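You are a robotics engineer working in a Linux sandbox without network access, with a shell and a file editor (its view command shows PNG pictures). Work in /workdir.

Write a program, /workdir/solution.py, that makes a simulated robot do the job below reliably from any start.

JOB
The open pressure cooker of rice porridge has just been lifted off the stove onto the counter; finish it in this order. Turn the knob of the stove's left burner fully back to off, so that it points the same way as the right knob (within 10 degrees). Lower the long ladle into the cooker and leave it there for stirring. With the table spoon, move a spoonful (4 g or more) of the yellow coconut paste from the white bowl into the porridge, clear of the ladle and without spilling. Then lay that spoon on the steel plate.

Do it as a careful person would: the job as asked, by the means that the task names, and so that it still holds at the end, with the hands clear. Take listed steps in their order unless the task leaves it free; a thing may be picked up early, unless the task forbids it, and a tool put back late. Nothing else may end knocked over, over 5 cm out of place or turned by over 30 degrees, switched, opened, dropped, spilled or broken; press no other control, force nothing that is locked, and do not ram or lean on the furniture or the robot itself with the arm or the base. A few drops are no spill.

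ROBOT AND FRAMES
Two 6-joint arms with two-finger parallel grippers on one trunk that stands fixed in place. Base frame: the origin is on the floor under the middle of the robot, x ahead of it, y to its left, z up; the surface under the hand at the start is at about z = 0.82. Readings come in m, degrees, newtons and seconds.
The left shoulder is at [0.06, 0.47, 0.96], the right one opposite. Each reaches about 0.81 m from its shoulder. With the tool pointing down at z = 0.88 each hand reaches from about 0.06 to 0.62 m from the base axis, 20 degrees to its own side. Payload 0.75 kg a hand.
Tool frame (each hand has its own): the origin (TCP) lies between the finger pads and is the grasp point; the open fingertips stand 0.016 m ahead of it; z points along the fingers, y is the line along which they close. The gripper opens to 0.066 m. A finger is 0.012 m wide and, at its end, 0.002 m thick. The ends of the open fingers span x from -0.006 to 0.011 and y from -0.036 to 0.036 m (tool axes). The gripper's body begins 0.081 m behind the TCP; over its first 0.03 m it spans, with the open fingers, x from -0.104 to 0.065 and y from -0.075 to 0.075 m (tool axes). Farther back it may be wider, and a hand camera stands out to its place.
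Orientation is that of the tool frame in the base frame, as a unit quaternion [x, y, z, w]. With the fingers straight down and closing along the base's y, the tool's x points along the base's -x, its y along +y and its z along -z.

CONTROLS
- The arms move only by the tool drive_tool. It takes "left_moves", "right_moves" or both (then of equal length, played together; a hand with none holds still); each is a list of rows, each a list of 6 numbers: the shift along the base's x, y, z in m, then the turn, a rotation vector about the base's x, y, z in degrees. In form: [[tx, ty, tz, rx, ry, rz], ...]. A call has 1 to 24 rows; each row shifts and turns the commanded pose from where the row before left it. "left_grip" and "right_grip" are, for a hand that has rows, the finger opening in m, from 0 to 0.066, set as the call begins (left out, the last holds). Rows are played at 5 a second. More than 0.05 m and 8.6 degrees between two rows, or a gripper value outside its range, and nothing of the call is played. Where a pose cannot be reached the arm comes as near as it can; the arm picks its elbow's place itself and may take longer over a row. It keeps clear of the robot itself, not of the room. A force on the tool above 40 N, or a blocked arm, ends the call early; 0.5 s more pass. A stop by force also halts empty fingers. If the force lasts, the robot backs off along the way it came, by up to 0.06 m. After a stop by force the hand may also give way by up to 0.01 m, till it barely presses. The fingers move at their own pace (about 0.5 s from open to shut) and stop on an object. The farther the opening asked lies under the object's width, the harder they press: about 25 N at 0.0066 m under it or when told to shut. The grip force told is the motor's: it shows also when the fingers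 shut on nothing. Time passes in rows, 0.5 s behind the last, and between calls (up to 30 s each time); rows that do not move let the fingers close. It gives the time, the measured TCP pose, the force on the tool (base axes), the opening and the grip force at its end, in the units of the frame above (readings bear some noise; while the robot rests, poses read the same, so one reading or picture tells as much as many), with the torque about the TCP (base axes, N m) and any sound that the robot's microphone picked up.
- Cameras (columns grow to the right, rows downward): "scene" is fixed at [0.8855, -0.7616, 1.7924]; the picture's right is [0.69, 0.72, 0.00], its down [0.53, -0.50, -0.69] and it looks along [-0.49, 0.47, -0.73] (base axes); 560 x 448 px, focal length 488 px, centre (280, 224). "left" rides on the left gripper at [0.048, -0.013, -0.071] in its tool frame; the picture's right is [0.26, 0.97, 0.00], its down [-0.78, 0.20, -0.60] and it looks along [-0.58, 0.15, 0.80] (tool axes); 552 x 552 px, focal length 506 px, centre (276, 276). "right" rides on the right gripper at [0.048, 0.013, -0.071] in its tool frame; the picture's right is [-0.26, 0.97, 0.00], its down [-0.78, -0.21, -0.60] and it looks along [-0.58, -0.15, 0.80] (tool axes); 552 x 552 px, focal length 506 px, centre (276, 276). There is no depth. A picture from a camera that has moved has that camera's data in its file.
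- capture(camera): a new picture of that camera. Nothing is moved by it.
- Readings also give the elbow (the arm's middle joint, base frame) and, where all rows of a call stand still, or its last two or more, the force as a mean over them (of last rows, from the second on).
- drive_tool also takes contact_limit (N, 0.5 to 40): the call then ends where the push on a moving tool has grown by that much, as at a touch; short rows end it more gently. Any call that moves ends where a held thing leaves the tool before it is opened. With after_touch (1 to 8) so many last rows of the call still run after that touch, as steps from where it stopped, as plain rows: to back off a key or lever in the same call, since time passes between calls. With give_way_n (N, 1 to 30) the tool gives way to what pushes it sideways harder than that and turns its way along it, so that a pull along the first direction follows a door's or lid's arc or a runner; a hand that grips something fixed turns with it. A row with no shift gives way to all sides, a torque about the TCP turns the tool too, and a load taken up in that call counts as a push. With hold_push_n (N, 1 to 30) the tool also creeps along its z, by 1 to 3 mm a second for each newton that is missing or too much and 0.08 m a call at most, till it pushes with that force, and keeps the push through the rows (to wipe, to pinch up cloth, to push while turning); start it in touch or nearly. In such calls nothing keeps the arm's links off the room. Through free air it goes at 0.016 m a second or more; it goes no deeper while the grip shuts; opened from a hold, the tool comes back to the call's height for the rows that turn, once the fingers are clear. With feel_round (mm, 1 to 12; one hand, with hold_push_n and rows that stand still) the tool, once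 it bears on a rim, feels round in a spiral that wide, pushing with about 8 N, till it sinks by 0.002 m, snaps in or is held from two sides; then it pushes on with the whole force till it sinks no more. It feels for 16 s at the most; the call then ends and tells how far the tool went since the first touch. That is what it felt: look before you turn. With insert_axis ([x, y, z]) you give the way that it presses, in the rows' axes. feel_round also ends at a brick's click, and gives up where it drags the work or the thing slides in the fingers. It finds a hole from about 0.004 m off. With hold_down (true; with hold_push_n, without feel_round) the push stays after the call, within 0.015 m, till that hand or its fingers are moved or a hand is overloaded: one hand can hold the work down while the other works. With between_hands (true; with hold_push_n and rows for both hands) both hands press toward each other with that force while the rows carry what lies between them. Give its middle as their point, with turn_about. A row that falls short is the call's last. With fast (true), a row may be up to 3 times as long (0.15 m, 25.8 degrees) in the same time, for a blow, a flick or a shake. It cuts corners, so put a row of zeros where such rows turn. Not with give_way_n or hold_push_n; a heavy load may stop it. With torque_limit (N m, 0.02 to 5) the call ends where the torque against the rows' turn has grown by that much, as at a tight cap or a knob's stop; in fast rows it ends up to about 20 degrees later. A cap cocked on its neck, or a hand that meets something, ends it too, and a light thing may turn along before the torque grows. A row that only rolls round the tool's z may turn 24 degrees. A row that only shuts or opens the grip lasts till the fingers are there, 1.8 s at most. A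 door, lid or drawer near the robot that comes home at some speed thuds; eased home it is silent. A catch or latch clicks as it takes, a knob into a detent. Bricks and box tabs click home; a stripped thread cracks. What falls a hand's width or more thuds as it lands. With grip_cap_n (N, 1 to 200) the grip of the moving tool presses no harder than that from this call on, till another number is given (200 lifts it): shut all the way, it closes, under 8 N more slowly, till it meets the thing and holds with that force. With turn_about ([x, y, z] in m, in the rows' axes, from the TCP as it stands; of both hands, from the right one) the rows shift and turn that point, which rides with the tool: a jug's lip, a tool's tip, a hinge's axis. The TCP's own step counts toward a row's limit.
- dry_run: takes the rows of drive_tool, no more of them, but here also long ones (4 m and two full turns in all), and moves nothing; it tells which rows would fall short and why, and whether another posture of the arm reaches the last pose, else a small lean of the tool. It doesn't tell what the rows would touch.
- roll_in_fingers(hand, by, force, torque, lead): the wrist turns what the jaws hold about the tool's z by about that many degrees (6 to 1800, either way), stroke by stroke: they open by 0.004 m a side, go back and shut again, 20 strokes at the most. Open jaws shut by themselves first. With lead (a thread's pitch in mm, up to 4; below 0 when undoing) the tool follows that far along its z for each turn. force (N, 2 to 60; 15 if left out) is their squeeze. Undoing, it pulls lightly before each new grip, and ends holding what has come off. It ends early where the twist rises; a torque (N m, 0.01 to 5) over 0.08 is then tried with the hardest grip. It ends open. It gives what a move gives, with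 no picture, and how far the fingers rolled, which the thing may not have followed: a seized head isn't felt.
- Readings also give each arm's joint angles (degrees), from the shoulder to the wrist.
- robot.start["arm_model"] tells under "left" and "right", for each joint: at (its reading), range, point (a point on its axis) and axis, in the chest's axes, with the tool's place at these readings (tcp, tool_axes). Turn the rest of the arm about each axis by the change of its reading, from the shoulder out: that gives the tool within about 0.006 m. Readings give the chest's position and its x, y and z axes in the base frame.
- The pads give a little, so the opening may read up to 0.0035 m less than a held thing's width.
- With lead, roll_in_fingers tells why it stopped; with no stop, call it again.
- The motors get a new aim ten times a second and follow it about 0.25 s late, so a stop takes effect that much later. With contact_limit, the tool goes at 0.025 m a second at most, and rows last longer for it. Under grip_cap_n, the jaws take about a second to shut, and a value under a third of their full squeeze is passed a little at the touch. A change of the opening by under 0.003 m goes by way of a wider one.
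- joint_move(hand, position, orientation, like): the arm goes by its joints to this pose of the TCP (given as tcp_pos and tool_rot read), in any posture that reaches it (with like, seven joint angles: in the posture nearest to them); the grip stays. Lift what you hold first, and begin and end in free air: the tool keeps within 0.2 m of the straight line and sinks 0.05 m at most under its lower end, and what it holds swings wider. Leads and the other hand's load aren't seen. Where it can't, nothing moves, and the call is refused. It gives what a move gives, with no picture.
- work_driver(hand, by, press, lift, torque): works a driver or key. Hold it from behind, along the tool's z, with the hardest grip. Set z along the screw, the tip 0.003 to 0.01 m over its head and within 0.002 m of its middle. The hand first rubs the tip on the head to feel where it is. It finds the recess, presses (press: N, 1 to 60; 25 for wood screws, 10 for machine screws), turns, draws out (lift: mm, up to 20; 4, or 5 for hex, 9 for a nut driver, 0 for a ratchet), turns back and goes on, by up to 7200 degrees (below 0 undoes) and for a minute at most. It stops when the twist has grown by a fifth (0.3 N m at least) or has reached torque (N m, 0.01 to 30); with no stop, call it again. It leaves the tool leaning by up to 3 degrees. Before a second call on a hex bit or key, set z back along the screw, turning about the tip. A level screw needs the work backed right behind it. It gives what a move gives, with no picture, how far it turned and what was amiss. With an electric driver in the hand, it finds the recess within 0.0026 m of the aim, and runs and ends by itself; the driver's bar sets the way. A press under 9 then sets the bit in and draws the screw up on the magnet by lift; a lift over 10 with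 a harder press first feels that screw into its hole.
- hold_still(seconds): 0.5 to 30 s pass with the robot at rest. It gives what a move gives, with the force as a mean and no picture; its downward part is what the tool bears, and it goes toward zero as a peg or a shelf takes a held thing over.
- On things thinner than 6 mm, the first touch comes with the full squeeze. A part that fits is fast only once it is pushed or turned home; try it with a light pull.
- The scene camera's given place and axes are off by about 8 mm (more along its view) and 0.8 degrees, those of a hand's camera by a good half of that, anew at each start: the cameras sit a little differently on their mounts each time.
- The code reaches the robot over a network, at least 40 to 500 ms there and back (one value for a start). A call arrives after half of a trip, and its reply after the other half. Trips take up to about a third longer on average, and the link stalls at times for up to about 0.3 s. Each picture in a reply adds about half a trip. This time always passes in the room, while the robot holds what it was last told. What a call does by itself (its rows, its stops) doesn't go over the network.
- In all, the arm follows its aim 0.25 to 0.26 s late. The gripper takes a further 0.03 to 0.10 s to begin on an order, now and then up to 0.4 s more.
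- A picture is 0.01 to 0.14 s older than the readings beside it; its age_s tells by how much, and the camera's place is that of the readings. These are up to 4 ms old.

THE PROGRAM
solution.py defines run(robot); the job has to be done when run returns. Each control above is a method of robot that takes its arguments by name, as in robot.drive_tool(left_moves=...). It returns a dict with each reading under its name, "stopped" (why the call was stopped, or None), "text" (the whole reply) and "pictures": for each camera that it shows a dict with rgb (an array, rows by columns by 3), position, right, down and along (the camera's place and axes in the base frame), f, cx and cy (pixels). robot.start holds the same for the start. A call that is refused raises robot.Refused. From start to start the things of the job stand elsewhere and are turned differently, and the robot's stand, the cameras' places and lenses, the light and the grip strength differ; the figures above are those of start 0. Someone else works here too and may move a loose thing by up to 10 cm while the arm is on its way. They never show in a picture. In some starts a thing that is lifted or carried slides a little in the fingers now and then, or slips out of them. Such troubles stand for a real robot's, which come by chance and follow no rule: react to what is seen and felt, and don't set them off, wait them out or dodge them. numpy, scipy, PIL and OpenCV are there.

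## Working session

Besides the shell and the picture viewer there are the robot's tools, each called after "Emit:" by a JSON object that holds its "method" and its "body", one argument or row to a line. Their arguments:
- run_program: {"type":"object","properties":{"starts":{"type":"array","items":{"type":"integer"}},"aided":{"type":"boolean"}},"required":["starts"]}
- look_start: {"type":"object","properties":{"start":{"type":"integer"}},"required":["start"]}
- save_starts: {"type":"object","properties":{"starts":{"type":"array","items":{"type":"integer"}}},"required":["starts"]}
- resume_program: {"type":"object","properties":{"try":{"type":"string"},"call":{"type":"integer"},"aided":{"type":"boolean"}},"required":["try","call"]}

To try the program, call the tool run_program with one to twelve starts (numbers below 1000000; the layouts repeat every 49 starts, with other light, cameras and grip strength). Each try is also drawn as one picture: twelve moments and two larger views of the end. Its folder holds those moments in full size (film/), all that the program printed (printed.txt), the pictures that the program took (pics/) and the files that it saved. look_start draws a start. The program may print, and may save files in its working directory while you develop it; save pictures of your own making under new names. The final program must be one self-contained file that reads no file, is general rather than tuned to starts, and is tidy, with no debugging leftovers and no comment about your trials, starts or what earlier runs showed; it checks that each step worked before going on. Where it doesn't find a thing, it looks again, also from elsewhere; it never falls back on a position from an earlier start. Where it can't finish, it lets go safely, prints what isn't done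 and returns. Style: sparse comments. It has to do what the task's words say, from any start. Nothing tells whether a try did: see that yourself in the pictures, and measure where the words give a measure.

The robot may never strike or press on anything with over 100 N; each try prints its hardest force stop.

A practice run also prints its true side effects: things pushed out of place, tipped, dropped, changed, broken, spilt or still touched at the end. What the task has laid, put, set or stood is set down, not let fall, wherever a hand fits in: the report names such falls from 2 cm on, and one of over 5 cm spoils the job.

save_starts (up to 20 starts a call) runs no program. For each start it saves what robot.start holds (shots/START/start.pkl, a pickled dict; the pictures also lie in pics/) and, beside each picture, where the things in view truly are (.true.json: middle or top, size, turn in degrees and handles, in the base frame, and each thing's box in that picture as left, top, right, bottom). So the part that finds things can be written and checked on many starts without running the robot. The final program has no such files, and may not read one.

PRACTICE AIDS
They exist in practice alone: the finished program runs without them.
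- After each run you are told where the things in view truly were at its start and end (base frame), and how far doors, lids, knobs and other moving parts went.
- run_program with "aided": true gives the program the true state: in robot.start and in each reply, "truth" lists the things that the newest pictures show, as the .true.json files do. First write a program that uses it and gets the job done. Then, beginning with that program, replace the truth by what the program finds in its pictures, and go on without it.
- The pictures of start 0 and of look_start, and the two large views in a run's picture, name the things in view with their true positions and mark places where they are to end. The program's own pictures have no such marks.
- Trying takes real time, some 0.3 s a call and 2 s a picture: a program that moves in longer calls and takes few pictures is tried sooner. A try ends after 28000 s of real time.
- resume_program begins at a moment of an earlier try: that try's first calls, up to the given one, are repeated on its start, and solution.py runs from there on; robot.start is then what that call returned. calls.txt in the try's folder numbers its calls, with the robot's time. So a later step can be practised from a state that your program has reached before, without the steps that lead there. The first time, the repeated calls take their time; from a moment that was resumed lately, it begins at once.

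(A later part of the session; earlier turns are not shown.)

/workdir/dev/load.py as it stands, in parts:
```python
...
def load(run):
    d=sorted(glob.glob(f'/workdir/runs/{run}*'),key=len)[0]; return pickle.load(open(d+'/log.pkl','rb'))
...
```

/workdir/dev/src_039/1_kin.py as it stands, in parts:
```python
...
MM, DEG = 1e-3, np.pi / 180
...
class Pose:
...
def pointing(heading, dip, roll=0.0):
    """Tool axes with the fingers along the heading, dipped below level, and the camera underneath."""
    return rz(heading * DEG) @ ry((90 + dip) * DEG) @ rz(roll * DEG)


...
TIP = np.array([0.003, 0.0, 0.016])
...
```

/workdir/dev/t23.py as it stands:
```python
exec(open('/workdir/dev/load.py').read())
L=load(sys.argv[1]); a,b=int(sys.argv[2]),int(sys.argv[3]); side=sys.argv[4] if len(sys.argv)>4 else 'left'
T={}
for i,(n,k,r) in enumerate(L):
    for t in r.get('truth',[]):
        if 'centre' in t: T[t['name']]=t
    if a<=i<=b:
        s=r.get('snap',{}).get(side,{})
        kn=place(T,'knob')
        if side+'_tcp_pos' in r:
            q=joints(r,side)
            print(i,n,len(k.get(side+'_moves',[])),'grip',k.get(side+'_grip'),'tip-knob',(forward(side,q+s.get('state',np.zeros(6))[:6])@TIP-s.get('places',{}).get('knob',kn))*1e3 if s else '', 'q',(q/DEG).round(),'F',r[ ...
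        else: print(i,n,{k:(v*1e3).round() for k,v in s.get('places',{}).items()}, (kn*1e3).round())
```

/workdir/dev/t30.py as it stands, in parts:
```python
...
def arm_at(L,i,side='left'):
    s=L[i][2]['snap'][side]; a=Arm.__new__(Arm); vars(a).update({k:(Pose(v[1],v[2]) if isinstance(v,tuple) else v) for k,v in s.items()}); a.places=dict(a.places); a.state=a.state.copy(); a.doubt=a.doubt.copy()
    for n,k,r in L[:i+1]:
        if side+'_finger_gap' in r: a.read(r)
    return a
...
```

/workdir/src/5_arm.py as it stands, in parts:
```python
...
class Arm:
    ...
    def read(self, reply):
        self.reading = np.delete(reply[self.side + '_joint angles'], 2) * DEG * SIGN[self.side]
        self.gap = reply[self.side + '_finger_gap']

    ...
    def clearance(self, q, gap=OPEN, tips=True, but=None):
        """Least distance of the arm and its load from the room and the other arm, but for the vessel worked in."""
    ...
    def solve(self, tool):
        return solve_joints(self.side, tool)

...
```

Emit:
{"method": "run_program", "body": {
  "starts": [115,31,4,0,17,39,2,53,80,9,10,11],
  "aided": true
}}

```text
start 115: the program ran to its end; ended at 16 s after 8 calls; force stops 0; side effects: none; picture: runs/045_start115/film.png
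truly, at the start (base frame, m): left burner knob middle [0.666, -0.03, 0.873], turned to 90.0 degrees (shut 0.0, open 180.0); ladle middle [0.298, -0.447, 0.825], turned -89.0 degrees; pressure cooker middle [0.432, -0.227, 0.89], turned 0.0 degrees; spoon middle [0.312, 0.061, 0.829], turned 22.0 degrees; white bowl of coconut paste middle [0.496, 0.071, 0.85], turned -10.0 degrees; steel plate top [0.378, 0.302, 0.821], turned -11.0 degrees; steel plate middle [0.378, 0.302, 0.83], turned -11.0 degrees; steel bowl middle [0.585, 0.46, 0.845], turned -90.0 degrees; steel bowl middle [0.58, 0.605, 0.845], turned -90.0 degrees
truly, at the end (base frame, m): left burner knob middle [0.666, -0.03, 0.873], turned to -0.0 degrees (shut 0.0, open 180.0); ladle middle [0.298, -0.447, 0.825], turned -89.0 degrees; pressure cooker middle [0.432, -0.227, 0.89], turned 0.0 degrees; spoon middle [0.312, 0.061, 0.829], turned 22.0 degrees; white bowl of coconut paste middle [0.497, 0.072, 0.85], turned -12.0 degrees; steel plate top [0.378, 0.302, 0.821], turned -11.0 degrees; lighter button middle [0.716, -0.182, 0.916], slid to -0.0 (shut 0.0, open 0.014); left burner head middle [0.844, 0.0, 0.914], turned -90.0 degrees; left pan support middle [0.844, 0.0, 0.919], turned -90.0 degrees; pressure weight middle [0.735, 0.215, 0.837], turned -90.0 degrees; gas lighter middle [0.805, -0.189, 0.915], turned -94.0 degrees; gas stove middle [0.824, -0.197, 0.867], turned -90.0 degrees; steel plate middle [0.378, 0.302, 0.83], turned -11.0 degrees; right burner knob middle [0.666, -0.341, 0.873], turned to 0.0 degrees (shut 0.0, open 180.0)
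truly, parts that move: left burner knob turns from 0 (shut) to 180 (open) degrees: 90 at the start, -0 to 90 on the way, -0 at the end; lighter button slides from 0 (shut) to 14 (open) mm: -0 at the start, -0 to -0 on the way, -0 at the end; right burner knob turns from 0 (shut) to 180 (open) degrees: 0 at the start, 0 to 0 on the way, 0 at the end
[-0.0] 15.6 [(-32, 17, -20)]

start 31: the program ran to its end; ended at 35 s after 21 calls; force stops 3, the hardest at 40 N; side effects: none; picture: runs/045_start31/film.png
truly, at the start (base frame, m): left burner knob middle [0.666, 0.02, 0.873], turned to 90.0 degrees (shut 0.0, open 180.0); ladle middle [0.29, -0.165, 0.825], turned 98.0 degrees; pressure cooker middle [0.503, -0.3, 0.89], turned 12.0 degrees; spoon middle [0.32, 0.11, 0.829], turned -60.0 degrees; white bowl of coconut paste middle [0.499, 0.059, 0.85], turned -134.0 degrees; steel plate top [0.366, 0.364, 0.821], turned -63.0 degrees; steel plate middle [0.366, 0.364, 0.83], turned -63.0 degrees
truly, at the end (base frame, m): left burner knob middle [0.67, 0.017, 0.873], turned to 2.9 degrees (shut 0.0, open 180.0); ladle middle [0.29, -0.165, 0.825], turned 98.0 degrees; pressure cooker middle [0.503, -0.3, 0.89], turned 12.0 degrees; spoon middle [0.32, 0.11, 0.829], turned -60.0 degrees; white bowl of coconut paste middle [0.499, 0.059, 0.85], turned -134.0 degrees; lighter button middle [0.721, -0.135, 0.916], slid to -0.0 (shut 0.0, open 0.014); left burner head middle [0.847, 0.048, 0.914], turned -90.0 degrees; left pan support middle [0.847, 0.048, 0.919], turned -90.0 degrees; pressure weight middle [0.735, 0.265, 0.837], turned -90.0 degrees; gas lighter middle [0.809, -0.141, 0.915], turned -94.0 degrees; gas stove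 middle [0.828, -0.149, 0.867], turned -90.0 degrees; right burner knob middle [0.671, -0.294, 0.873], turned to 0.0 degrees (shut 0.0, open 180.0); steel plate middle [0.366, 0.364, 0.83], turned -63.0 degrees
truly, parts that move: left burner knob turns from 0 (shut) to 180 (open) degrees: 90 at the start, 2.9 to 90 on the way, 2.9 at the end; lighter button slides from 0 (shut) to 14 (open) mm: -0 at the start, -0 to -0 on the way, -0 at the end; right burner knob turns from 0 (shut) to 180 (open) degrees: 0 at the start, 0 to 0 on the way, 0 at the end
 !! #7 ['stopped in row 20 (left hand): at 40 N (the reading']
 !! #11 ['stopped in row 8 (left hand): at 40 N (the readings']
 !! #16 ['stopped in row 9 (left hand): at 40 N (the readings']
[90.0, 23.8, 23.2, 2.9] 34.5 [(-32, 35, -45), (-32, 35, -45)]

start 4: the program ran to its end; ended at 75 s after 39 calls; force stops 4, the hardest at 53 N; side effects: the machine was left at fault (leak stove); picture: runs/045_start4/film.png
truly, at the start (base frame, m): left burner knob middle [0.666, 0.02, 0.873], turned to 90.0 degrees (shut 0.0, open 180.0); ladle middle [0.298, -0.397, 0.825], turned -89.0 degrees; pressure cooker middle [0.507, -0.201, 0.89], turned 7.0 degrees; spoon middle [0.31, 0.113, 0.829], turned -125.0 degrees; white bowl of coconut paste middle [0.469, 0.092, 0.85], turned 5.0 degrees; steel plate top [0.352, 0.372, 0.821], turned 156.0 degrees; steel plate middle [0.352, 0.372, 0.83], turned 156.0 degrees
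truly, at the end (base frame, m): left burner knob middle [0.672, 0.018, 0.873], turned to 0.3 degrees (shut 0.0, open 180.0); ladle middle [0.298, -0.397, 0.825], turned -89.0 degrees; pressure cooker middle [0.505, -0.204, 0.89], turned 13.0 degrees; spoon middle [0.31, 0.113, 0.829], turned -125.0 degrees; white bowl of coconut paste middle [0.462, 0.095, 0.85], turned 5.0 degrees; steel plate top [0.352, 0.372, 0.821], turned 156.0 degrees; lighter button middle [0.722, -0.134, 0.916], slid to -0.0 (shut 0.0, open 0.014); left burner head middle [0.85, 0.048, 0.914], turned -90.0 degrees; pressure weight middle [0.735, 0.265, 0.837], turned -90.0 degrees; left pan support middle [0.85, 0.048, 0.919], turned -90.0 degrees; gas lighter middle [0.81, -0.14, 0.915], turned -94.0 degrees; gas stove middle [0.83, -0.148, 0.867], turned -90.0 degrees; right burner knob middle [0.672, -0.293, 0.873], turned to 0.0 degrees (shut 0.0, open 180.0); steel plate middle [0.352, 0.372, 0.83], turned 156.0 degrees
truly, parts that move: left burner knob turns from 0 (shut) to 180 (open) degrees: 90 at the start, -0 to 153.4 on the way, 0.3 at the end; lighter button slides from 0 (shut) to 14 (open) mm: -0 at the start, -0 to -0 on the way, -0 at the end; right burner knob turns from 0 (shut) to 180 (open) degrees: 0 at the start, 0 to 0 on the way, 0 at the end
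 !! #5 ['stopped in row 21 (left hand): at 40 N (the reading']
 !! #21 ['stopped in row 20 (left hand): at 40 N (the reading']
 MOVED white bowl of coconut paste #23 [-9.  4.  4.]
 !! #29 ['stopped in row 19 (left hand): at 45 N (the reading']
 !! #34 ['heard: click, click', 'stopped in row 21 (left hand): at 53 N (the reading']
[125.4, 129.6, 131.3, 132.5, 117.5, 153.4, 130.0, 123.7, 0.3] 74.8 [(-24, 20, -20), (-24, 20, -20)]

start 0: the program ran to its end; ended at 40 s after 30 calls; force stops 5, the hardest at 40 N; side effects: none; picture: runs/045_start0/film.png
truly, at the start (base frame, m): left burner knob middle [0.666, -0.03, 0.873], turned to 90.0 degrees (shut 0.0, open 180.0); ladle middle [0.322, -0.579, 0.825], turned -87.0 degrees; pressure cooker middle [0.506, -0.277, 0.89], turned 6.0 degrees; spoon middle [0.281, 0.014, 0.829], turned -72.0 degrees; white bowl of coconut paste middle [0.492, 0.043, 0.85], turned 138.0 degrees; steel plate top [0.358, 0.412, 0.821], turned 6.0 degrees; steel plate middle [0.358, 0.412, 0.83], turned 6.0 degrees; steel bowl middle [0.585, 0.46, 0.845], turned -90.0 degrees; steel bowl middle [0.58, 0.605, 0.845], turned -90.0 degrees
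truly, at the end (base frame, m): left burner knob middle [0.667, -0.032, 0.873], turned to 2.3 degrees (shut 0.0, open 180.0); ladle middle [0.322, -0.579, 0.825], turned -87.0 degrees; pressure cooker middle [0.506, -0.277, 0.89], turned 6.0 degrees; spoon middle [0.281, 0.014, 0.829], turned -72.0 degrees; white bowl of coconut paste middle [0.492, 0.043, 0.85], turned 138.0 degrees; lighter button middle [0.718, -0.184, 0.916], slid to -0.0 (shut 0.0, open 0.014); left burner head middle [0.845, -0.001, 0.914], turned -90.0 degrees; left pan support middle [0.845, -0.001, 0.919], turned -90.0 degrees; pressure weight middle [0.735, 0.215, 0.837], turned -90.0 degrees; gas lighter middle [0.807, -0.19, 0.915], turned -94.0 degrees; gas stove middle [0.826, -0.198, 0.867], turned -90.0 degrees; right burner knob middle [0.668, -0.343, 0.873], turned to 0.0 degrees (shut 0.0, open 180.0); steel bowl middle [0.585, 0.46, 0.845], turned -90.0 degrees
truly, parts that move: left burner knob turns from 0 (shut) to 180 (open) degrees: 90 at the start, 0 to 90 on the way, 2.3 at the end; lighter button slides from 0 (shut) to 14 (open) mm: -0 at the start, -0 to -0 on the way, -0 at the end; right burner knob turns from 0 (shut) to 180 (open) degrees: 0 at the start, 0 to 0 on the way, 0 at the end
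 !! #5 ['stopped in row 17 (left hand): at 40 N (the reading']
 !! #10 ['stopped in row 10 (left hand): at 40 N (the reading']
 !! #15 ['stopped in row 9 (left hand): at 40 N (the readings']
 !! #20 ['stopped in row 9 (left hand): at 40 N (the readings']
 !! #25 ['stopped in row 9 (left hand): at 40 N (the readings']
[44.4, 23.3, 23.8, 23.2, 2.3] 39.8 [(-40, 29, -45), (-40, 26, -45)]

start 17: the program ran to its end; ended at 24 s after 13 calls; force stops 1, the hardest at 40 N; side effects: none; picture: runs/045_start17/film.png
truly, at the start (base frame, m): left burner knob middle [0.666, -0.03, 0.873], turned to 90.0 degrees (shut 0.0, open 180.0); ladle middle [0.298, -0.447, 0.825], turned -89.0 degrees; pressure cooker middle [0.432, -0.227, 0.89], turned 0.0 degrees; spoon middle [0.312, 0.061, 0.829], turned 22.0 degrees; white bowl of coconut paste middle [0.496, 0.071, 0.85], turned -10.0 degrees; steel plate top [0.378, 0.302, 0.821], turned -11.0 degrees; steel plate middle [0.378, 0.302, 0.83], turned -11.0 degrees
truly, at the end (base frame, m): left burner knob middle [0.666, -0.03, 0.873], turned to -0.0 degrees (shut 0.0, open 180.0); ladle middle [0.298, -0.447, 0.825], turned -89.0 degrees; pressure cooker middle [0.432, -0.227, 0.89], turned 0.0 degrees; spoon middle [0.312, 0.061, 0.829], turned 22.0 degrees; white bowl of coconut paste middle [0.488, 0.075, 0.85], turned -24.0 degrees; lighter button middle [0.716, -0.183, 0.916], slid to -0.0 (shut 0.0, open 0.014); left burner head middle [0.844, 0.0, 0.914], turned -90.0 degrees; left pan support middle [0.844, 0.0, 0.919], turned -90.0 degrees; gas lighter middle [0.805, -0.189, 0.915], turned -94.0 degrees; gas stove middle [0.824, -0.197, 0.867], turned -90.0 degrees; steel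 plate middle [0.378, 0.302, 0.83], turned -11.0 degrees; right burner knob middle [0.666, -0.341, 0.873], turned to 0.0 degrees (shut 0.0, open 180.0); steel bowl middle [0.585, 0.46, 0.845], turned -90.0 degrees
truly, parts that move: left burner knob turns from 0 (shut) to 180 (open) degrees: 90 at the start, -0 to 90 on the way, -0 at the end; lighter button slides from 0 (shut) to 14 (open) mm: -0 at the start, -0 to -0 on the way, -0 at the end; right burner knob turns from 0 (shut) to 180 (open) degrees: 0 at the start, 0 to 0 on the way, 0 at the end
 !! #5 ['stopped in row 23 (left hand): at 40 N (the reading']
 MOVED white bowl of coconut paste #10 [-8.  4.  0.]
[23.8, -0.0] 23.6 [(-44, 23, -45), (-52, 17, 0)]

start 39: the program ran to its end; ended at 16 s after 9 calls; force stops 0; side effects: none; picture: runs/045_start39/film.png
truly, at the start (base frame, m): left burner knob middle [0.666, -0.03, 0.873], turned to 90.0 degrees (shut 0.0, open 180.0); ladle middle [0.298, -0.447, 0.825], turned -89.0 degrees; pressure cooker middle [0.492, -0.289, 0.89], turned -5.0 degrees; spoon middle [0.296, 0.077, 0.829], turned 112.0 degrees; white bowl of coconut paste middle [0.472, 0.042, 0.85], turned -56.0 degrees; steel plate top [0.309, 0.315, 0.821], turned 84.0 degrees; steel plate middle [0.309, 0.315, 0.83], turned 84.0 degrees; steel bowl middle [0.585, 0.46, 0.845], turned -90.0 degrees; steel bowl middle [0.58, 0.605, 0.845], turned -90.0 degrees
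truly, at the end (base frame, m): left burner knob middle [0.666, -0.03, 0.873], turned to -0.0 degrees (shut 0.0, open 180.0); ladle middle [0.298, -0.447, 0.825], turned -89.0 degrees; pressure cooker middle [0.492, -0.289, 0.89], turned -5.0 degrees; spoon middle [0.296, 0.077, 0.829], turned 112.0 degrees; white bowl of coconut paste middle [0.472, 0.042, 0.85], turned -56.0 degrees; steel plate top [0.309, 0.315, 0.821], turned 84.0 degrees; pressure weight middle [0.735, 0.215, 0.837], turned -90.0 degrees; lighter button middle [0.716, -0.183, 0.916], slid to -0.0 (shut 0.0, open 0.014); left burner head middle [0.844, 0.0, 0.914], turned -90.0 degrees; left pan support middle [0.844, 0.0, 0.919], turned -90.0 degrees; gas lighter middle [0.805, -0.189, 0.915], turned -94.0 degrees; gas stove middle [0.824, -0.197, 0.867], turned -90.0 degrees; right burner knob middle [0.666, -0.341, 0.873], turned to 0.0 degrees (shut 0.0, open 180.0); steel plate middle [0.309, 0.315, 0.83], turned 84.0 degrees; steel bowl middle [0.585, 0.46, 0.845], turned -90.0 degrees
truly, parts that move: left burner knob turns from 0 (shut) to 180 (open) degrees: 90 at the start, -0 to 90 on the way, -0 at the end; lighter button slides from 0 (shut) to 14 (open) mm: -0 at the start, -0 to -0 on the way, -0 at the end; right burner knob turns from 0 (shut) to 180 (open) degrees: 0 at the start, 0 to 0 on the way, 0 at the end
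[-0.0] 15.5 [(-52, 14, -20)]

start 2: the program ran to its end; ended at 17 s after 9 calls; force stops 1, the hardest at 40 N; side effects: none; picture: runs/045_start2/film.png
truly, at the start (base frame, m): left burner knob middle [0.666, 0.02, 0.873], turned to 90.0 degrees (shut 0.0, open 180.0); ladle middle [0.298, -0.397, 0.825], turned -89.0 degrees; pressure cooker middle [0.432, -0.177, 0.89], turned 0.0 degrees; spoon middle [0.305, 0.096, 0.829], turned -168.0 degrees; white bowl of coconut paste middle [0.49, 0.099, 0.85], turned -85.0 degrees; steel plate top [0.336, 0.323, 0.821], turned 160.0 degrees; steel plate middle [0.336, 0.323, 0.83], turned 160.0 degrees
truly, at the end (base frame, m): left burner knob middle [0.666, 0.018, 0.873], turned to -0.0 degrees (shut 0.0, open 180.0); ladle middle [0.298, -0.397, 0.825], turned -89.0 degrees; pressure cooker middle [0.432, -0.177, 0.89], turned 0.0 degrees; spoon middle [0.305, 0.096, 0.829], turned -168.0 degrees; white bowl of coconut paste middle [0.49, 0.099, 0.85], turned -85.0 degrees; steel plate top [0.336, 0.323, 0.821], turned 160.0 degrees; lighter button middle [0.718, -0.134, 0.916], slid to -0.0 (shut 0.0, open 0.014); left burner head middle [0.845, 0.049, 0.914], turned -90.0 degrees; left pan support middle [0.845, 0.049, 0.919], turned -90.0 degrees; gas lighter middle [0.806, -0.14, 0.915], turned -94.0 degrees; gas stove middle [0.825, -0.148, 0.867], turned -90.0 degrees; right burner knob middle [0.667, -0.293, 0.873], turned to 0.0 degrees (shut 0.0, open 180.0); steel plate middle [0.336, 0.323, 0.83], turned 160.0 degrees
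truly, parts that move: left burner knob turns from 0 (shut) to 180 (open) degrees: 90 at the start, -0 to 90 on the way, -0 at the end; lighter button slides from 0 (shut) to 14 (open) mm: -0 at the start, -0 to -0 on the way, -0 at the end; right burner knob turns from 0 (shut) to 180 (open) degrees: 0 at the start, 0 to 0 on the way, 0 at the end
 !! #5 ['stopped in row 19 (left hand): at 40 N (the reading']
[-0.0] 16.5 [(-24, 35, -20)]

start 53: the program ran to its end; ended at 14 s after 8 calls; force stops 0; side effects: none; picture: runs/045_start53/film.png
truly, at the start (base frame, m): left burner knob middle [0.666, 0.02, 0.873], turned to 90.0 degrees (shut 0.0, open 180.0); ladle middle [0.298, -0.397, 0.825], turned -89.0 degrees; pressure cooker middle [0.507, -0.201, 0.89], turned 7.0 degrees; spoon middle [0.31, 0.113, 0.829], turned -125.0 degrees; white bowl of coconut paste middle [0.469, 0.092, 0.85], turned 5.0 degrees; steel plate top [0.352, 0.372, 0.821], turned 156.0 degrees; steel plate middle [0.352, 0.372, 0.83], turned 156.0 degrees
truly, at the end (base frame, m): left burner knob middle [0.666, 0.02, 0.873], turned to -0.0 degrees (shut 0.0, open 180.0); ladle middle [0.298, -0.397, 0.825], turned -89.0 degrees; pressure cooker middle [0.507, -0.201, 0.89], turned 7.0 degrees; spoon middle [0.31, 0.113, 0.829], turned -125.0 degrees; white bowl of coconut paste middle [0.469, 0.092, 0.85], turned 5.0 degrees; steel plate top [0.352, 0.372, 0.821], turned 156.0 degrees; lighter button middle [0.716, -0.133, 0.916], slid to -0.0 (shut 0.0, open 0.014); left burner head middle [0.844, 0.05, 0.914], turned -90.0 degrees; left pan support middle [0.844, 0.05, 0.919], turned -90.0 degrees; gas lighter middle [0.805, -0.139, 0.915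], turned -94.0 degrees; gas stove middle [0.824, -0.147, 0.867], turned -90.0 degrees; right burner knob middle [0.666, -0.291, 0.873], turned to 0.0 degrees (shut 0.0, open 180.0); steel plate middle [0.352, 0.372, 0.83], turned 156.0 degrees
truly, parts that move: left burner knob turns from 0 (shut) to 180 (open) degrees: 90 at the start, -0 to 90 on the way, -0 at the end; lighter button slides from 0 (shut) to 14 (open) mm: -0 at the start, -0 to -0 on the way, -0 at the end; right burner knob turns from 0 (shut) to 180 (open) degrees: 0 at the start, 0 to 0 on the way, 0 at the end
[-0.0] 14.0 [(-36, 35, -20)]

start 80: the program ran to its end; ended at 16 s after 11 calls; force stops 1, the hardest at 40 N; side effects: none; picture: runs/045_start80/film.png
truly, at the start (base frame, m): left burner knob middle [0.666, 0.02, 0.873], turned to 90.0 degrees (shut 0.0, open 180.0); ladle middle [0.29, -0.165, 0.825], turned 98.0 degrees; pressure cooker middle [0.503, -0.3, 0.89], turned 12.0 degrees; spoon middle [0.32, 0.11, 0.829], turned -60.0 degrees; white bowl of coconut paste middle [0.499, 0.059, 0.85], turned -134.0 degrees; steel plate top [0.366, 0.364, 0.821], turned -63.0 degrees; steel plate middle [0.366, 0.364, 0.83], turned -63.0 degrees
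truly, at the end (base frame, m): left burner knob middle [0.666, 0.02, 0.873], turned to 0.1 degrees (shut 0.0, open 180.0); ladle middle [0.29, -0.165, 0.825], turned 98.0 degrees; pressure cooker middle [0.503, -0.3, 0.89], turned 12.0 degrees; spoon middle [0.32, 0.11, 0.829], turned -60.0 degrees; white bowl of coconut paste middle [0.499, 0.059, 0.85], turned -134.0 degrees; steel plate top [0.366, 0.364, 0.821], turned -63.0 degrees; lighter button middle [0.717, -0.132, 0.916], slid to -0.0 (shut 0.0, open 0.014); left burner head middle [0.844, 0.05, 0.914], turned -90.0 degrees; left pan support middle [0.844, 0.05, 0.919], turned -90.0 degrees; pressure weight middle [0.735, 0.265, 0.837], turned -90.0 degrees; gas lighter middle [0.805, -0.139, 0.915], turned -94.0 degrees; gas stove middle [0.824, -0.147, 0.867], turned -90.0 degrees; right burner knob middle [0.666, -0.291, 0.873], turned to 0.0 degrees (shut 0.0, open 180.0); steel plate middle [0.366, 0.364, 0.83], turned -63.0 degrees
truly, parts that move: left burner knob turns from 0 (shut) to 180 (open) degrees: 90 at the start, 0.1 to 90 on the way, 0.1 at the end; lighter button slides from 0 (shut) to 14 (open) mm: -0 at the start, -0 to -0 on the way, -0 at the end; right burner knob turns from 0 (shut) to 180 (open) degrees: 0 at the start, 0 to 0 on the way, 0 at the end
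 !! #7 ['stopped in row 21 (left hand): at 40 N (the reading']
[90.0, 0.1] 16.1 [(-32, 35, -45)]

start 9: the program ran to its end; ended at 14 s after 8 calls; force stops 0; side effects: none; picture: runs/045_start9/film.png
truly, at the start (base frame, m): left burner knob middle [0.666, 0.07, 0.873], turned to 90.0 degrees (shut 0.0, open 180.0); ladle middle [0.298, -0.347, 0.825], turned -89.0 degrees; pressure cooker middle [0.432, -0.127, 0.89], turned 0.0 degrees; spoon middle [0.32, 0.16, 0.829], turned -60.0 degrees; white bowl of coconut paste middle [0.492, 0.221, 0.85], turned 90.0 degrees; steel plate top [0.318, 0.469, 0.821], turned -9.0 degrees; steel plate middle [0.318, 0.469, 0.83], turned -9.0 degrees
truly, at the end (base frame, m): left burner knob middle [0.666, 0.07, 0.873], turned to -0.0 degrees (shut 0.0, open 180.0); ladle middle [0.298, -0.347, 0.825], turned -89.0 degrees; pressure cooker middle [0.432, -0.127, 0.89], turned 0.0 degrees; spoon middle [0.32, 0.16, 0.829], turned -60.0 degrees; white bowl of coconut paste middle [0.492, 0.221, 0.85], turned 90.0 degrees; steel plate top [0.318, 0.469, 0.821], turned -9.0 degrees; lighter button middle [0.717, -0.082, 0.916], slid to -0.0 (shut 0.0, open 0.014); left burner head middle [0.844, 0.1, 0.914], turned -90.0 degrees; left pan support middle [0.844, 0.1, 0.919], turned -90.0 degrees; gas lighter middle [0.805, -0.089, 0.915], turned -94.0 degrees; pressure weight middle [0.735, 0.315, 0.837], turned -90.0 degrees; gas stove middle [0.824, -0.097, 0.867], turned -90.0 degrees; right burner knob middle [0.666, -0.241, 0.873], turned to 0.0 degrees (shut 0.0, open 180.0)
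truly, parts that move: left burner knob turns from 0 (shut) to 180 (open) degrees: 90 at the start, -0 to 90 on the way, -0 at the end; lighter button slides from 0 (shut) to 14 (open) mm: -0 at the start, -0 to -0 on the way, -0 at the end; right burner knob turns from 0 (shut) to 180 (open) degrees: 0 at the start, 0 to 0 on the way, 0 at the end
[-0.0] 13.7 [(-24, 41, -20)]

start 10: the program ran to its end; ended at 15 s after 8 calls; force stops 0; side effects: none; picture: runs/045_start10/film.png
truly, at the start (base frame, m): left burner knob middle [0.666, 0.02, 0.873], turned to 90.0 degrees (shut 0.0, open 180.0); ladle middle [0.298, -0.397, 0.825], turned -89.0 degrees; pressure cooker middle [0.432, -0.177, 0.89], turned 0.0 degrees; spoon middle [0.289, 0.009, 0.829], turned -92.0 degrees; white bowl of coconut paste middle [0.498, 0.147, 0.85], turned 75.0 degrees; steel plate top [0.327, 0.392, 0.821], turned 31.0 degrees; steel plate middle [0.327, 0.392, 0.83], turned 31.0 degrees
truly, at the end (base frame, m): left burner knob middle [0.666, 0.02, 0.873], turned to 0.0 degrees (shut 0.0, open 180.0); ladle middle [0.298, -0.397, 0.825], turned -89.0 degrees; pressure cooker middle [0.432, -0.177, 0.89], turned 0.0 degrees; spoon middle [0.289, 0.009, 0.829], turned -92.0 degrees; white bowl of coconut paste middle [0.498, 0.147, 0.85], turned 75.0 degrees; steel plate top [0.327, 0.392, 0.821], turned 31.0 degrees; lighter button middle [0.716, -0.132, 0.916], slid to -0.0 (shut 0.0, open 0.014); left burner head middle [0.844, 0.05, 0.914], turned -90.0 degrees; left pan support middle [0.844, 0.05, 0.919], turned -90.0 degrees; gas lighter middle [0.805, -0.139, 0.915], turned -94.0 degrees; gas stove middle [0.824, -0.147, 0.867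], turned -90.0 degrees; right burner knob middle [0.666, -0.291, 0.873], turned to 0.0 degrees (shut 0.0, open 180.0); steel plate middle [0.327, 0.392, 0.83], turned 31.0 degrees
truly, parts that move: left burner knob turns from 0 (shut) to 180 (open) degrees: 90 at the start, 0 to 90 on the way, 0 at the end; lighter button slides from 0 (shut) to 14 (open) mm: -0 at the start, -0 to -0 on the way, -0 at the end; right burner knob turns from 0 (shut) to 180 (open) degrees: 0 at the start, 0 to 0 on the way, 0 at the end
[0.0] 14.5 [(-24, 32, -20)]

start 11: the program ran to its end; ended at 23 s after 14 calls; force stops 2, the hardest at 40 N; side effects: none; picture: runs/045_start11/film.png
truly, at the start (base frame, m): left burner knob middle [0.666, 0.02, 0.873], turned to 90.0 degrees (shut 0.0, open 180.0); ladle middle [0.298, -0.397, 0.825], turned -89.0 degrees; pressure cooker middle [0.432, -0.177, 0.89], turned 0.0 degrees; spoon middle [0.304, 0.157, 0.829], turned -79.0 degrees; white bowl of coconut paste middle [0.47, 0.13, 0.85], turned -90.0 degrees; steel plate top [0.369, 0.4, 0.821], turned -166.0 degrees
truly, at the end (base frame, m): left burner knob middle [0.667, 0.018, 0.873], turned to 0.0 degrees (shut 0.0, open 180.0); ladle middle [0.298, -0.397, 0.825], turned -89.0 degrees; pressure cooker middle [0.432, -0.177, 0.89], turned 0.0 degrees; spoon middle [0.304, 0.157, 0.829], turned -79.0 degrees; white bowl of coconut paste middle [0.47, 0.13, 0.85], turned -90.0 degrees; steel plate top [0.369, 0.4, 0.821], turned -166.0 degrees; lighter button middle [0.718, -0.134, 0.916], slid to -0.0 (shut 0.0, open 0.014); left burner head middle [0.845, 0.049, 0.914], turned -90.0 degrees; left pan support middle [0.845, 0.049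, 0.919], turned -90.0 degrees; gas lighter middle [0.807, -0.14, 0.915], turned -94.0 degrees; pressure weight middle [0.735, 0.265, 0.837], turned -90.0 degrees; gas stove middle [0.826, -0.148, 0.867], turned -90.0 degrees; right burner knob middle [0.668, -0.293, 0.873], turned to 0.0 degrees (shut 0.0, open 180.0); steel plate middle [0.369, 0.4, 0.83], turned -166.0 degrees
truly, parts that move: left burner knob turns from 0 (shut) to 180 (open) degrees: 90 at the start, -0 to 90 on the way, 0 at the end; lighter button slides from 0 (shut) to 14 (open) mm: -0 at the start, -0 to -0 on the way, -0 at the end; right burner knob turns from 0 (shut) to 180 (open) degrees: 0 at the start, 0 to 0 on the way, 0 at the end
 !! #5 ['stopped in row 17 (left hand): at 40 N (the reading']
 !! #10 ['stopped in row 11 (left hand): at 40 N (the reading']
[8.9, 0.0] 22.7 [(-24, 29, -20), (-24, 29, -20)]
```

```bash
cd /workdir/dev; python3 t23.py 045_start4 0 12 | cut -c1-190; python3 t23.py 045_start0 4 30 | cut -c1-150 | grep -v "drive_tool [12] "; python3 t23.py 045_start31 4 30 | cut -c1-150| grep -v "drive_tool [12] "; python3 t30.py 045_start4 045_start0
```

```text
0 start 0 grip None tip-knob  q [-60.  16.  51.  -0. 113. -60.] F [0.7, -0.3, 1.2] knob 90.0 bowl [469.  92. 879.] None
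1 drive_tool 8 grip None tip-knob [-138.71   62.73   85.35] q [-46.  32.  65.  12.  54. -20.] F [1.7, -1.5, 5.6] knob 90.0 bowl [469.  92. 879.] None
2 capture {'bowl': array([445.,  68., 879.]), 'plate': array([349., 348., 840.]), 'knob': array([648.,  -9., 873.]), 'cooker': array([ 512., -167.,  960.])} [675.  20. 873.]
3 drive_tool 3 grip None tip-knob [-46.46  24.91  44.81] q [-36.  44.  58.  -4.  30. -11.] F [-19.3, 14.9, 1.5] knob 90.0 bowl [469.  92. 879.] None
4 capture {'bowl': array([450.,  80., 879.]), 'plate': array([343., 358., 840.]), 'knob': array([663.,  18., 873.]), 'cooker': array([ 512., -167.,  960.])} [675.  20. 873.]
5 drive_tool 24 grip 0 tip-knob [-17.96  22.57 -11.66] q [ -40.   54.   63.  100.   18. -125.] F [5.4, -4.7, -3.8] knob 125.4 bowl [469.  92. 879.] stopped in row 21 (left hand): the force o
6 drive_tool 1 grip None tip-knob [-39.22  29.28   4.67] q [ -41.   48.   71.  105.   20. -130.] F [17.9, -12.4, -10.5] knob 125.4 bowl [466.  93. 879.] None
7 drive_tool 4 grip 0.066 tip-knob [-73.91  20.11  43.79] q [-43.  41.  69.  46.  22. -72.] F [2.8, -0.4, -8.0] knob 125.4 bowl [467.  93. 879.] None
8 capture {'bowl': array([448.,  79., 879.]), 'plate': array([344., 358., 840.]), 'knob': array([673.,  18., 873.]), 'cooker': array([ 512., -167.,  960.])} [676.  18. 873.]
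9 drive_tool 22 grip 0 tip-knob [-47.5   14.39  31.72] q [ -42.   46.   71.   99.   18. -125.] F [13.5, -11.7, -10.2] knob 129.6 bowl [467.  93. 879.] None
10 drive_tool 3 grip 0.066 tip-knob [-75.9   17.4   43.37] q [-43.  41.  70.  47.  22. -74.] F [1.0, 0.7, -8.1] knob 129.6 bowl [467.  93. 879.] None
11 capture {'bowl': array([447.,  81., 879.]), 'plate': array([343., 361., 840.]), 'knob': array([673.,  19., 873.]), 'cooker': array([ 512., -167.,  960.])} [676.  18. 873.]
12 drive_tool 22 grip 0 tip-knob [-43.6   12.47  34.62] q [ -42.   46.   70.   99.   17. -124.] F [12.3, -11.5, -9.4] knob 131.3 bowl [467.  93. 879.] None
4 capture {'plate': array([356., 410., 840.]), 'bowl': array([512.,  36., 879.]), 'cooker': array([ 521., -220.,  960.]), 'knob': array([675., -20., 8
5 drive_tool 21 grip 0 tip-knob [-14.81  15.32  -4.71] q [-38.  63.  38.  -1.  21. -48.] F [11.1, -8.5, 1.1] knob 44.4 bowl [492.  43. 879.] stopped i
9 capture {'plate': array([354., 409., 840.]), 'bowl': array([512.,  36., 879.]), 'cooker': array([ 521., -220.,  960.]), 'knob': array([680., -20., 8
10 drive_tool 11 grip 0 tip-knob [-15.9    8.39   2.04] q [-38.  62.  42.  -2.  14. -47.] F [-3.2, 2.4, 1.3] knob 22.8 bowl [492.  43. 879.] stopped i
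14 capture {'plate': array([354., 410., 840.]), 'bowl': array([512.,  36., 879.]), 'cooker': array([ 521., -220.,  960.]), 'knob': array([681., -21., 
15 drive_tool 11 grip 0 tip-knob [-16.15   8.19   1.95] q [-38.  62.  41.  -0.  14. -48.] F [-2.6, 0.7, 2.5] knob 22.2 bowl [492.  43. 879.] stopped i
19 capture {'plate': array([353., 410., 840.]), 'bowl': array([512.,  36., 879.]), 'cooker': array([ 521., -220.,  960.]), 'knob': array([681., -21., 
20 drive_tool 11 grip 0 tip-knob [-16.13   7.71   3.74] q [-38.  62.  41.   0.  15. -50.] F [17.8, -13.5, 2.4] knob 22.7 bowl [492.  43. 879.] stopped
24 capture {'plate': array([353., 410., 840.]), 'bowl': array([512.,  36., 879.]), 'cooker': array([ 521., -220.,  960.]), 'knob': array([681., -21., 
25 drive_tool 11 grip 0 tip-knob [-13.37  10.19   5.27] q [-38.  62.  40.  -1.  15. -48.] F [15.5, -12.7, 2.9] knob 0.0 bowl [492.  43. 879.] stopped 
29 capture {'plate': array([352., 410., 840.]), 'bowl': array([512.,  36., 879.]), 'cooker': array([ 521., -220.,  960.]), 'knob': array([681., -21., 
30 drive_tool 3 grip None tip-knob [-91.09  50.73  82.13] q [-39.  36.  69.  -3.  19. -46.] F [19.6, -14.2, 0.2] knob 2.3 bowl [492.  43. 879.] None
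4 capture {'bowl': array([493.,  46., 879.]), 'plate': array([362., 349., 840.]), 'knob': array([669.,   5., 873.]), 'cooker': array([ 499., -236.,  9
5 drive_tool 5 grip None tip-knob [-62.71  17.38  48.4 ] q [-43.  49.  47.  23.  42. -27.] F [-14.5, 15.5, -2.4] knob 90.0 bowl [499.  59. 879.] None
6 capture {'bowl': array([492.,  46., 879.]), 'plate': array([362., 350., 840.]), 'knob': array([670.,   5., 873.]), 'cooker': array([ 499., -236.,  9
7 drive_tool 24 grip 0 tip-knob [-16.24  19.99  -0.36] q [-39.  56.  48.  22.  25. -64.] F [10.3, -8.8, 0.8] knob 23.8 bowl [499.  59. 879.] stopped i
10 capture {'bowl': array([492.,  47., 879.]), 'plate': array([361., 350., 840.]), 'knob': array([670.,   6., 873.]), 'cooker': array([ 499., -236.,  
11 drive_tool 12 grip 0 tip-knob [-15.54  18.09  -8.43] q [-39.  58.  46.  21.  26. -64.] F [7.4, -5.6, 0.4] knob 23.2 bowl [499.  59. 879.] stopped i
15 capture {'bowl': array([492.,  47., 879.]), 'plate': array([362., 351., 840.]), 'knob': array([671.,   7., 873.]), 'cooker': array([ 499., -236.,  
16 drive_tool 11 grip 0 tip-knob [-16.9    8.98   2.21] q [-40.  58.  44.  20.  26. -64.] F [1.3, -1.3, 1.8] knob 2.9 bowl [499.  59. 879.] stopped in
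20 capture {'bowl': array([492.,  48., 879.]), 'plate': array([362., 351., 840.]), 'knob': array([672.,   7., 873.]), 'cooker': array([ 499., -236.,  
21 drive_tool 3 grip None tip-knob [-89.35  41.86  89.75] q [-41.  34.  69.  18.  27. -62.] F [16.6, -15.2, 0.3] knob 2.9 bowl [499.  59. 879.] None
045_start4 2 raw-prior [19.64 24.85  3.17] post seen-place [ 3.46  1.52 -0.95] tilt [-0.    0.58  1.65] sd [4.36 1.05 2.31] sup 0.75 90 place [662.94  17.96] [-0.56  0.11  0.25  0.4  -0.03 -3.04]
045_start4 4 raw-prior [12.15  1.94 -1.32] post seen-place [ 0.08 -0.02 -0.4 ] tilt [-0.61  0.13  0.09] sd [1.78 0.55 0.98] sup 1.0 90 place [673.35  18.31] [-0.74  0.05  0.31  0.49  0.08 -2.79]
045_start4 8 raw-prior [-1.26 -0.83 -4.3 ] post seen-place [-0.02  0.3  -2.43] tilt [-0.32 -0.07 -0.14] sd [2.61 0.34 1.07] sup 1.0 126 place [672.98  19.09] [-0.69 -0.04  0.22  0.48  0.49 -2.7 ]
045_start4 11 raw-prior [-0.58 -0.89 -0.76] post seen-place [-0.34 -0.5  -0.46] tilt [-0.31 -0.06 -0.22] sd [2.37 0.34 0.94] sup 1.0 131 place [673.01  19.34] [-0.67 -0.06  0.21  0.48  0.6  -2.66]
045_start4 14 raw-prior [ 0.4   0.04 -0.68] post seen-place [ 0.26  0.04 -0.51] tilt [-0.24 -0.08 -0.27] sd [2.28 0.31 0.91] sup 1.0 132 place [673.32  19.61] [-0.65 -0.07  0.21  0.48  0.61 -2.64]
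mount [ 3.3  -3.53 -2.86]
045_start0 4 raw-prior [ 5.95  0.72 -1.91] post seen-place [ 0.21 -0.02 -0.52] tilt [-0.29 -0.25 -0.04] sd [1.77 0.48 0.88] sup 1.0 90 place [679.89 -20.44] [-0.11  0.15  0.45  1.49  0.08  2.7 ]
045_start0 9 raw-prior [ 1.94 -0.87  0.31] post seen-place [ 1.05 -0.47  0.22] tilt [-0.39 -0.14  0.26] sd [1.61 0.44 0.82] sup 1.0 44 place [680.74 -20.66] [-0.11  0.14  0.44  1.53  0.15  2.86]
045_start0 14 raw-prior [ 1.38 -0.71 -0.08] post seen-place [ 0.99 -0.49 -0.05] tilt [-0.29 -0.06  0.37] sd [1.58 0.42 0.77] sup 1.0 23 place [681.11 -20.79] [-0.11  0.12  0.44  1.55  0.19  2.98]
mount [-3.58 -0.33 -2.68]
```

View /workdir/dev/m0.png

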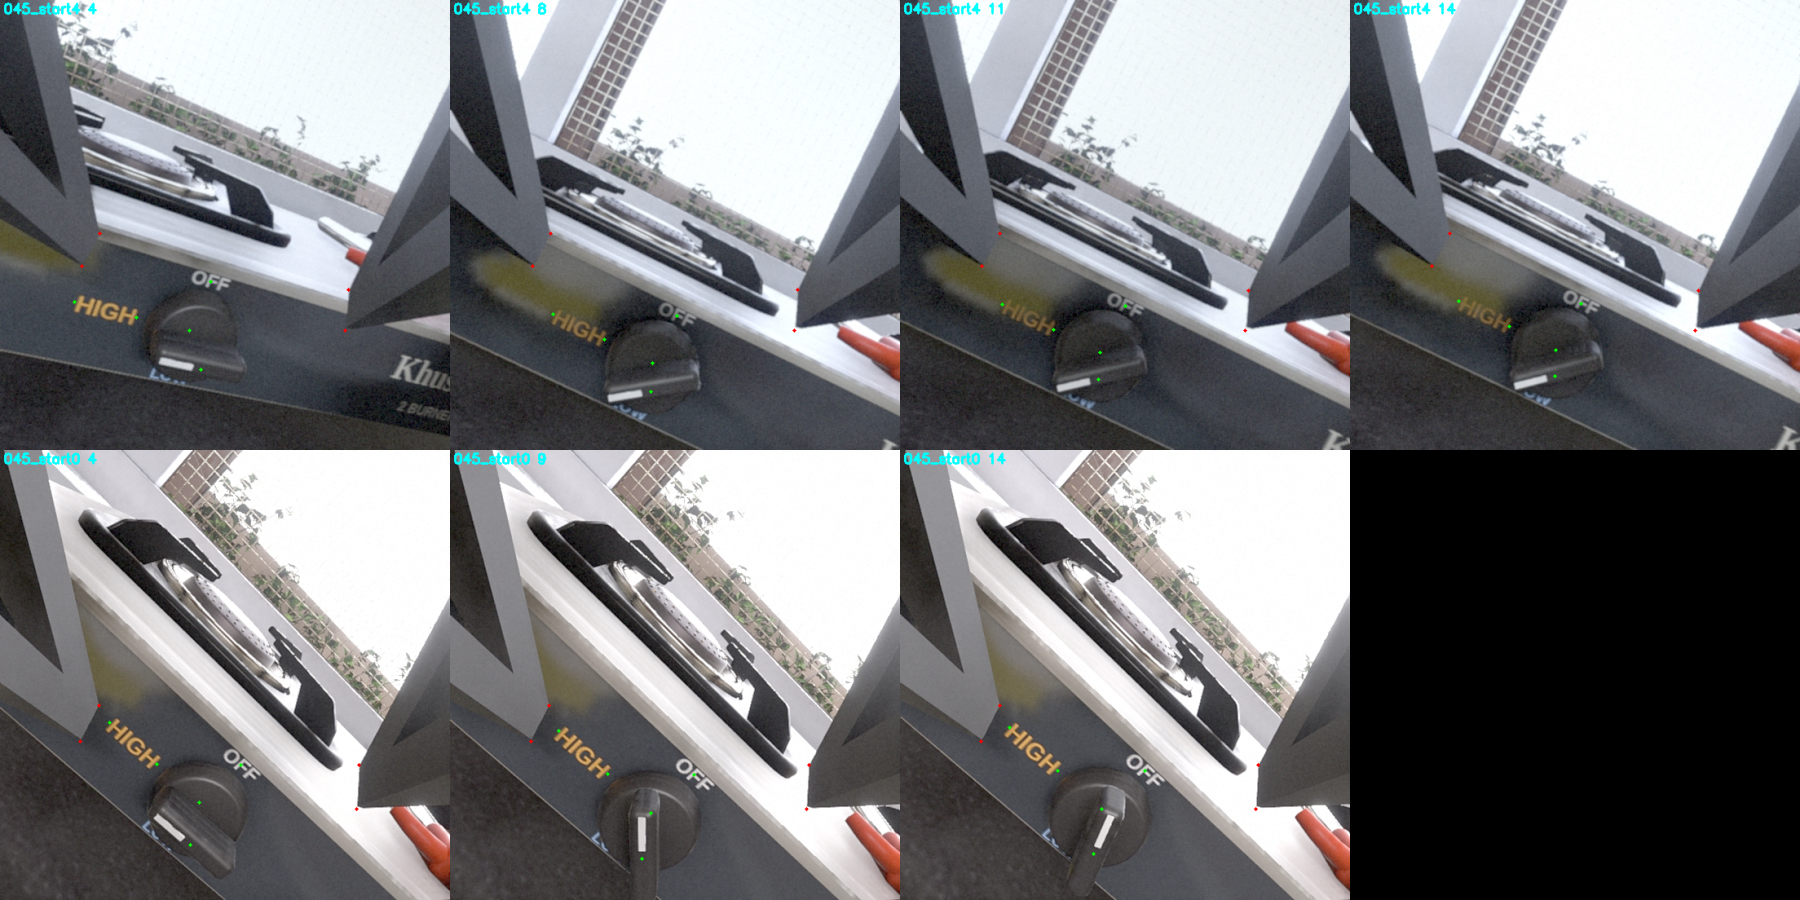

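```bash
cd /workdir/dev; cat > t34.py <<'E'
exec(open('/workdir/dev/t30.py').read().split("if __name__")[0])
for run,i in (('045_start4',5),('045_start0',5),('045_start17',5),('045_start115',5)):
    L=load(run); arm=arm_at(L,i); print(run,{k:(v*1e3).round() for k,v in arm.places.items()}); P=[]
    for heading, dip, roll in itertools.product(range(-52, -19, 4), range(14, 42, 3), (-45, -20, 0)):
        R = pointing(heading, dip, roll)
        q, other = (arm.solve(Pose(arm.places['knob'] + np.array(point) * MM - R @ TIP, R)) for point in ((-21, -16, -7), (-17, 22, 2)))
        if q is not None and abs(q[3]) < 105 * DEG and q[4] > 8 * DEG:
            _, _, elbow, forearm, wrist, _ = q / DEG
            c=[arm.clearance(q, 0, False)/MM, arm.clearance(other, 0, False)/MM]; clear=min(c)
            merit = (2 * min(clear - 5, 1.3 * (elbow - 39), 4) + 0.15 * min(wrist, 20) + 0.1 * min(elbow, 55) + 0.12 * dip - 0.12 * abs(roll + 18) - 0.25 * abs(heading + 24) - 0.02 * abs(forearm - 20))
            but=max(('bowl','cooker','knob'),key=lambda n:min(arm.clearance(x,0,False,but=n) for x in (q,other)))
            P.append((round(merit,1),(heading,dip,roll),(q/DEG).round()[1:5].tolist(),np.round(c).tolist(),but))
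    P.sort(reverse=True)
    for p in P[:5]: print('  ',p)
    for p in [p for p in P if p[1][1]>=26 and p[1][2]==-20][:4]: print('    *',p)
E
python3 t34.py
```

```text
045_start4 {'bowl': array([448.,  79., 879.]), 'plate': array([344., 358., 840.]), 'knob': array([673.,  18., 873.]), 'cooker': array([ 512., -167.,  960.])}
   (np.float64(16.3), (-24, 20, -20), [59.0, 55.0, 99.0, 18.0], [9.0, 21.0], 'cooker')
   (np.float64(16.1), (-36, 35, -20), [59.0, 44.0, 6.0, 22.0], [11.0, 28.0], 'cooker')
   (np.float64(15.6), (-36, 32, -20), [58.0, 49.0, 9.0, 16.0], [11.0, 23.0], 'cooker')
   (np.float64(15.5), (-20, 20, -20), [60.0, 53.0, 92.0, 23.0], [9.0, 19.0], 'cooker')
   (np.float64(15.3), (-32, 35, 0), [60.0, 44.0, 17.0, 23.0], [11.0, 25.0], 'cooker')
    * (np.float64(16.1), (-36, 35, -20), [59.0, 44.0, 6.0, 22.0], [11.0, 28.0], 'cooker')
    * (np.float64(15.6), (-36, 32, -20), [58.0, 49.0, 9.0, 16.0], [11.0, 23.0], 'cooker')
    * (np.float64(14.9), (-40, 35, -20), [59.0, 44.0, -5.0, 21.0], [17.0, 29.0], 'cooker')
    * (np.float64(14.2), (-40, 32, -20), [58.0, 49.0, -7.0, 15.0], [17.0, 26.0], 'cooker')
045_start0 {'plate': array([354., 409., 840.]), 'bowl': array([512.,  36., 879.]), 'cooker': array([ 521., -220.,  960.]), 'knob': array([680., -20., 873.])}
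   (np.float64(-18.3), (-40, 29, -45), [68.0, 31.0, 0.0, 20.0], [-3.0, -0.0], 'bowl')
   (np.float64(-19.4), (-40, 26, -45), [66.0, 36.0, 0.0, 14.0], [-4.0, -5.0], 'bowl')
   (np.float64(-22.0), (-44, 29, -45), [68.0, 30.0, -13.0, 21.0], [-6.0, -0.0], 'bowl')
   (np.float64(-22.9), (-44, 26, -45), [66.0, 36.0, -19.0, 15.0], [-6.0, -5.0], 'bowl')
   (np.float64(-23.3), (-36, 29, -45), [68.0, 31.0, 13.0, 21.0], [-8.0, -0.0], 'bowl')
    * (np.float64(-26.3), (-36, 29, -20), [68.0, 30.0, 13.0, 21.0], [-11.0, -11.0], 'bowl')
    * (np.float64(-26.9), (-40, 29, -20), [68.0, 31.0, 0.0, 20.0], [-11.0, -7.0], 'bowl')
    * (np.float64(-28.2), (-44, 29, -20), [68.0, 30.0, -12.0, 21.0], [-11.0, -6.0], 'bowl')
    * (np.float64(-29.1), (-32, 29, -20), [69.0, 28.0, 24.0, 24.0], [-11.0, -13.0], 'bowl')
045_start17 {'bowl': array([496.,  62., 879.]), 'plate': array([374., 290., 840.]), 'knob': array([671., -42., 873.]), 'cooker': array([ 436., -174.,  960.])}
   (np.float64(-14.3), (-44, 23, -45), [68.0, 34.0, -15.0, 11.0], [9.0, -1.0], 'bowl')
   (np.float64(-18.8), (-52, 17, 0), [69.0, 37.0, -82.0, 13.0], [-0.0, -3.0], 'bowl')
   (np.float64(-19.3), (-48, 23, -45), [69.0, 32.0, -34.0, 14.0], [10.0, -1.0], 'bowl')
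   (np.float64(-19.6), (-52, 20, 0), [69.0, 34.0, -60.0, 15.0], [4.0, -3.0], 'bowl')
   (np.float64(-23.1), (-32, 20, -45), [69.0, 35.0, 61.0, 14.0], [-4.0, -8.0], 'bowl')
045_start115 {'plate': array([395., 319., 840.]), 'bowl': array([497.,  82., 879.]), 'cooker': array([ 443., -166.,  960.]), 'knob': array([672., -42., 873.])}
   (np.float64(-2.8), (-32, 17, -20), [69.0, 37.0, 82.0, 13.0], [2.0, 2.0], 'bowl')
   (np.float64(-8.7), (-32, 20, -20), [69.0, 34.0, 59.0, 14.0], [9.0, 3.0], 'bowl')
   (np.float64(-9.2), (-32, 17, 0), [69.0, 36.0, 81.0, 13.0], [3.0, -1.0], 'bowl')
   (np.float64(-11.4), (-32, 20, 0), [69.0, 33.0, 59.0, 14.0], [10.0, -2.0], 'bowl')
   (np.float64(-13.6), (-52, 17, 0), [69.0, 36.0, -81.0, 13.0], [2.0, -0.0], 'bowl')
```

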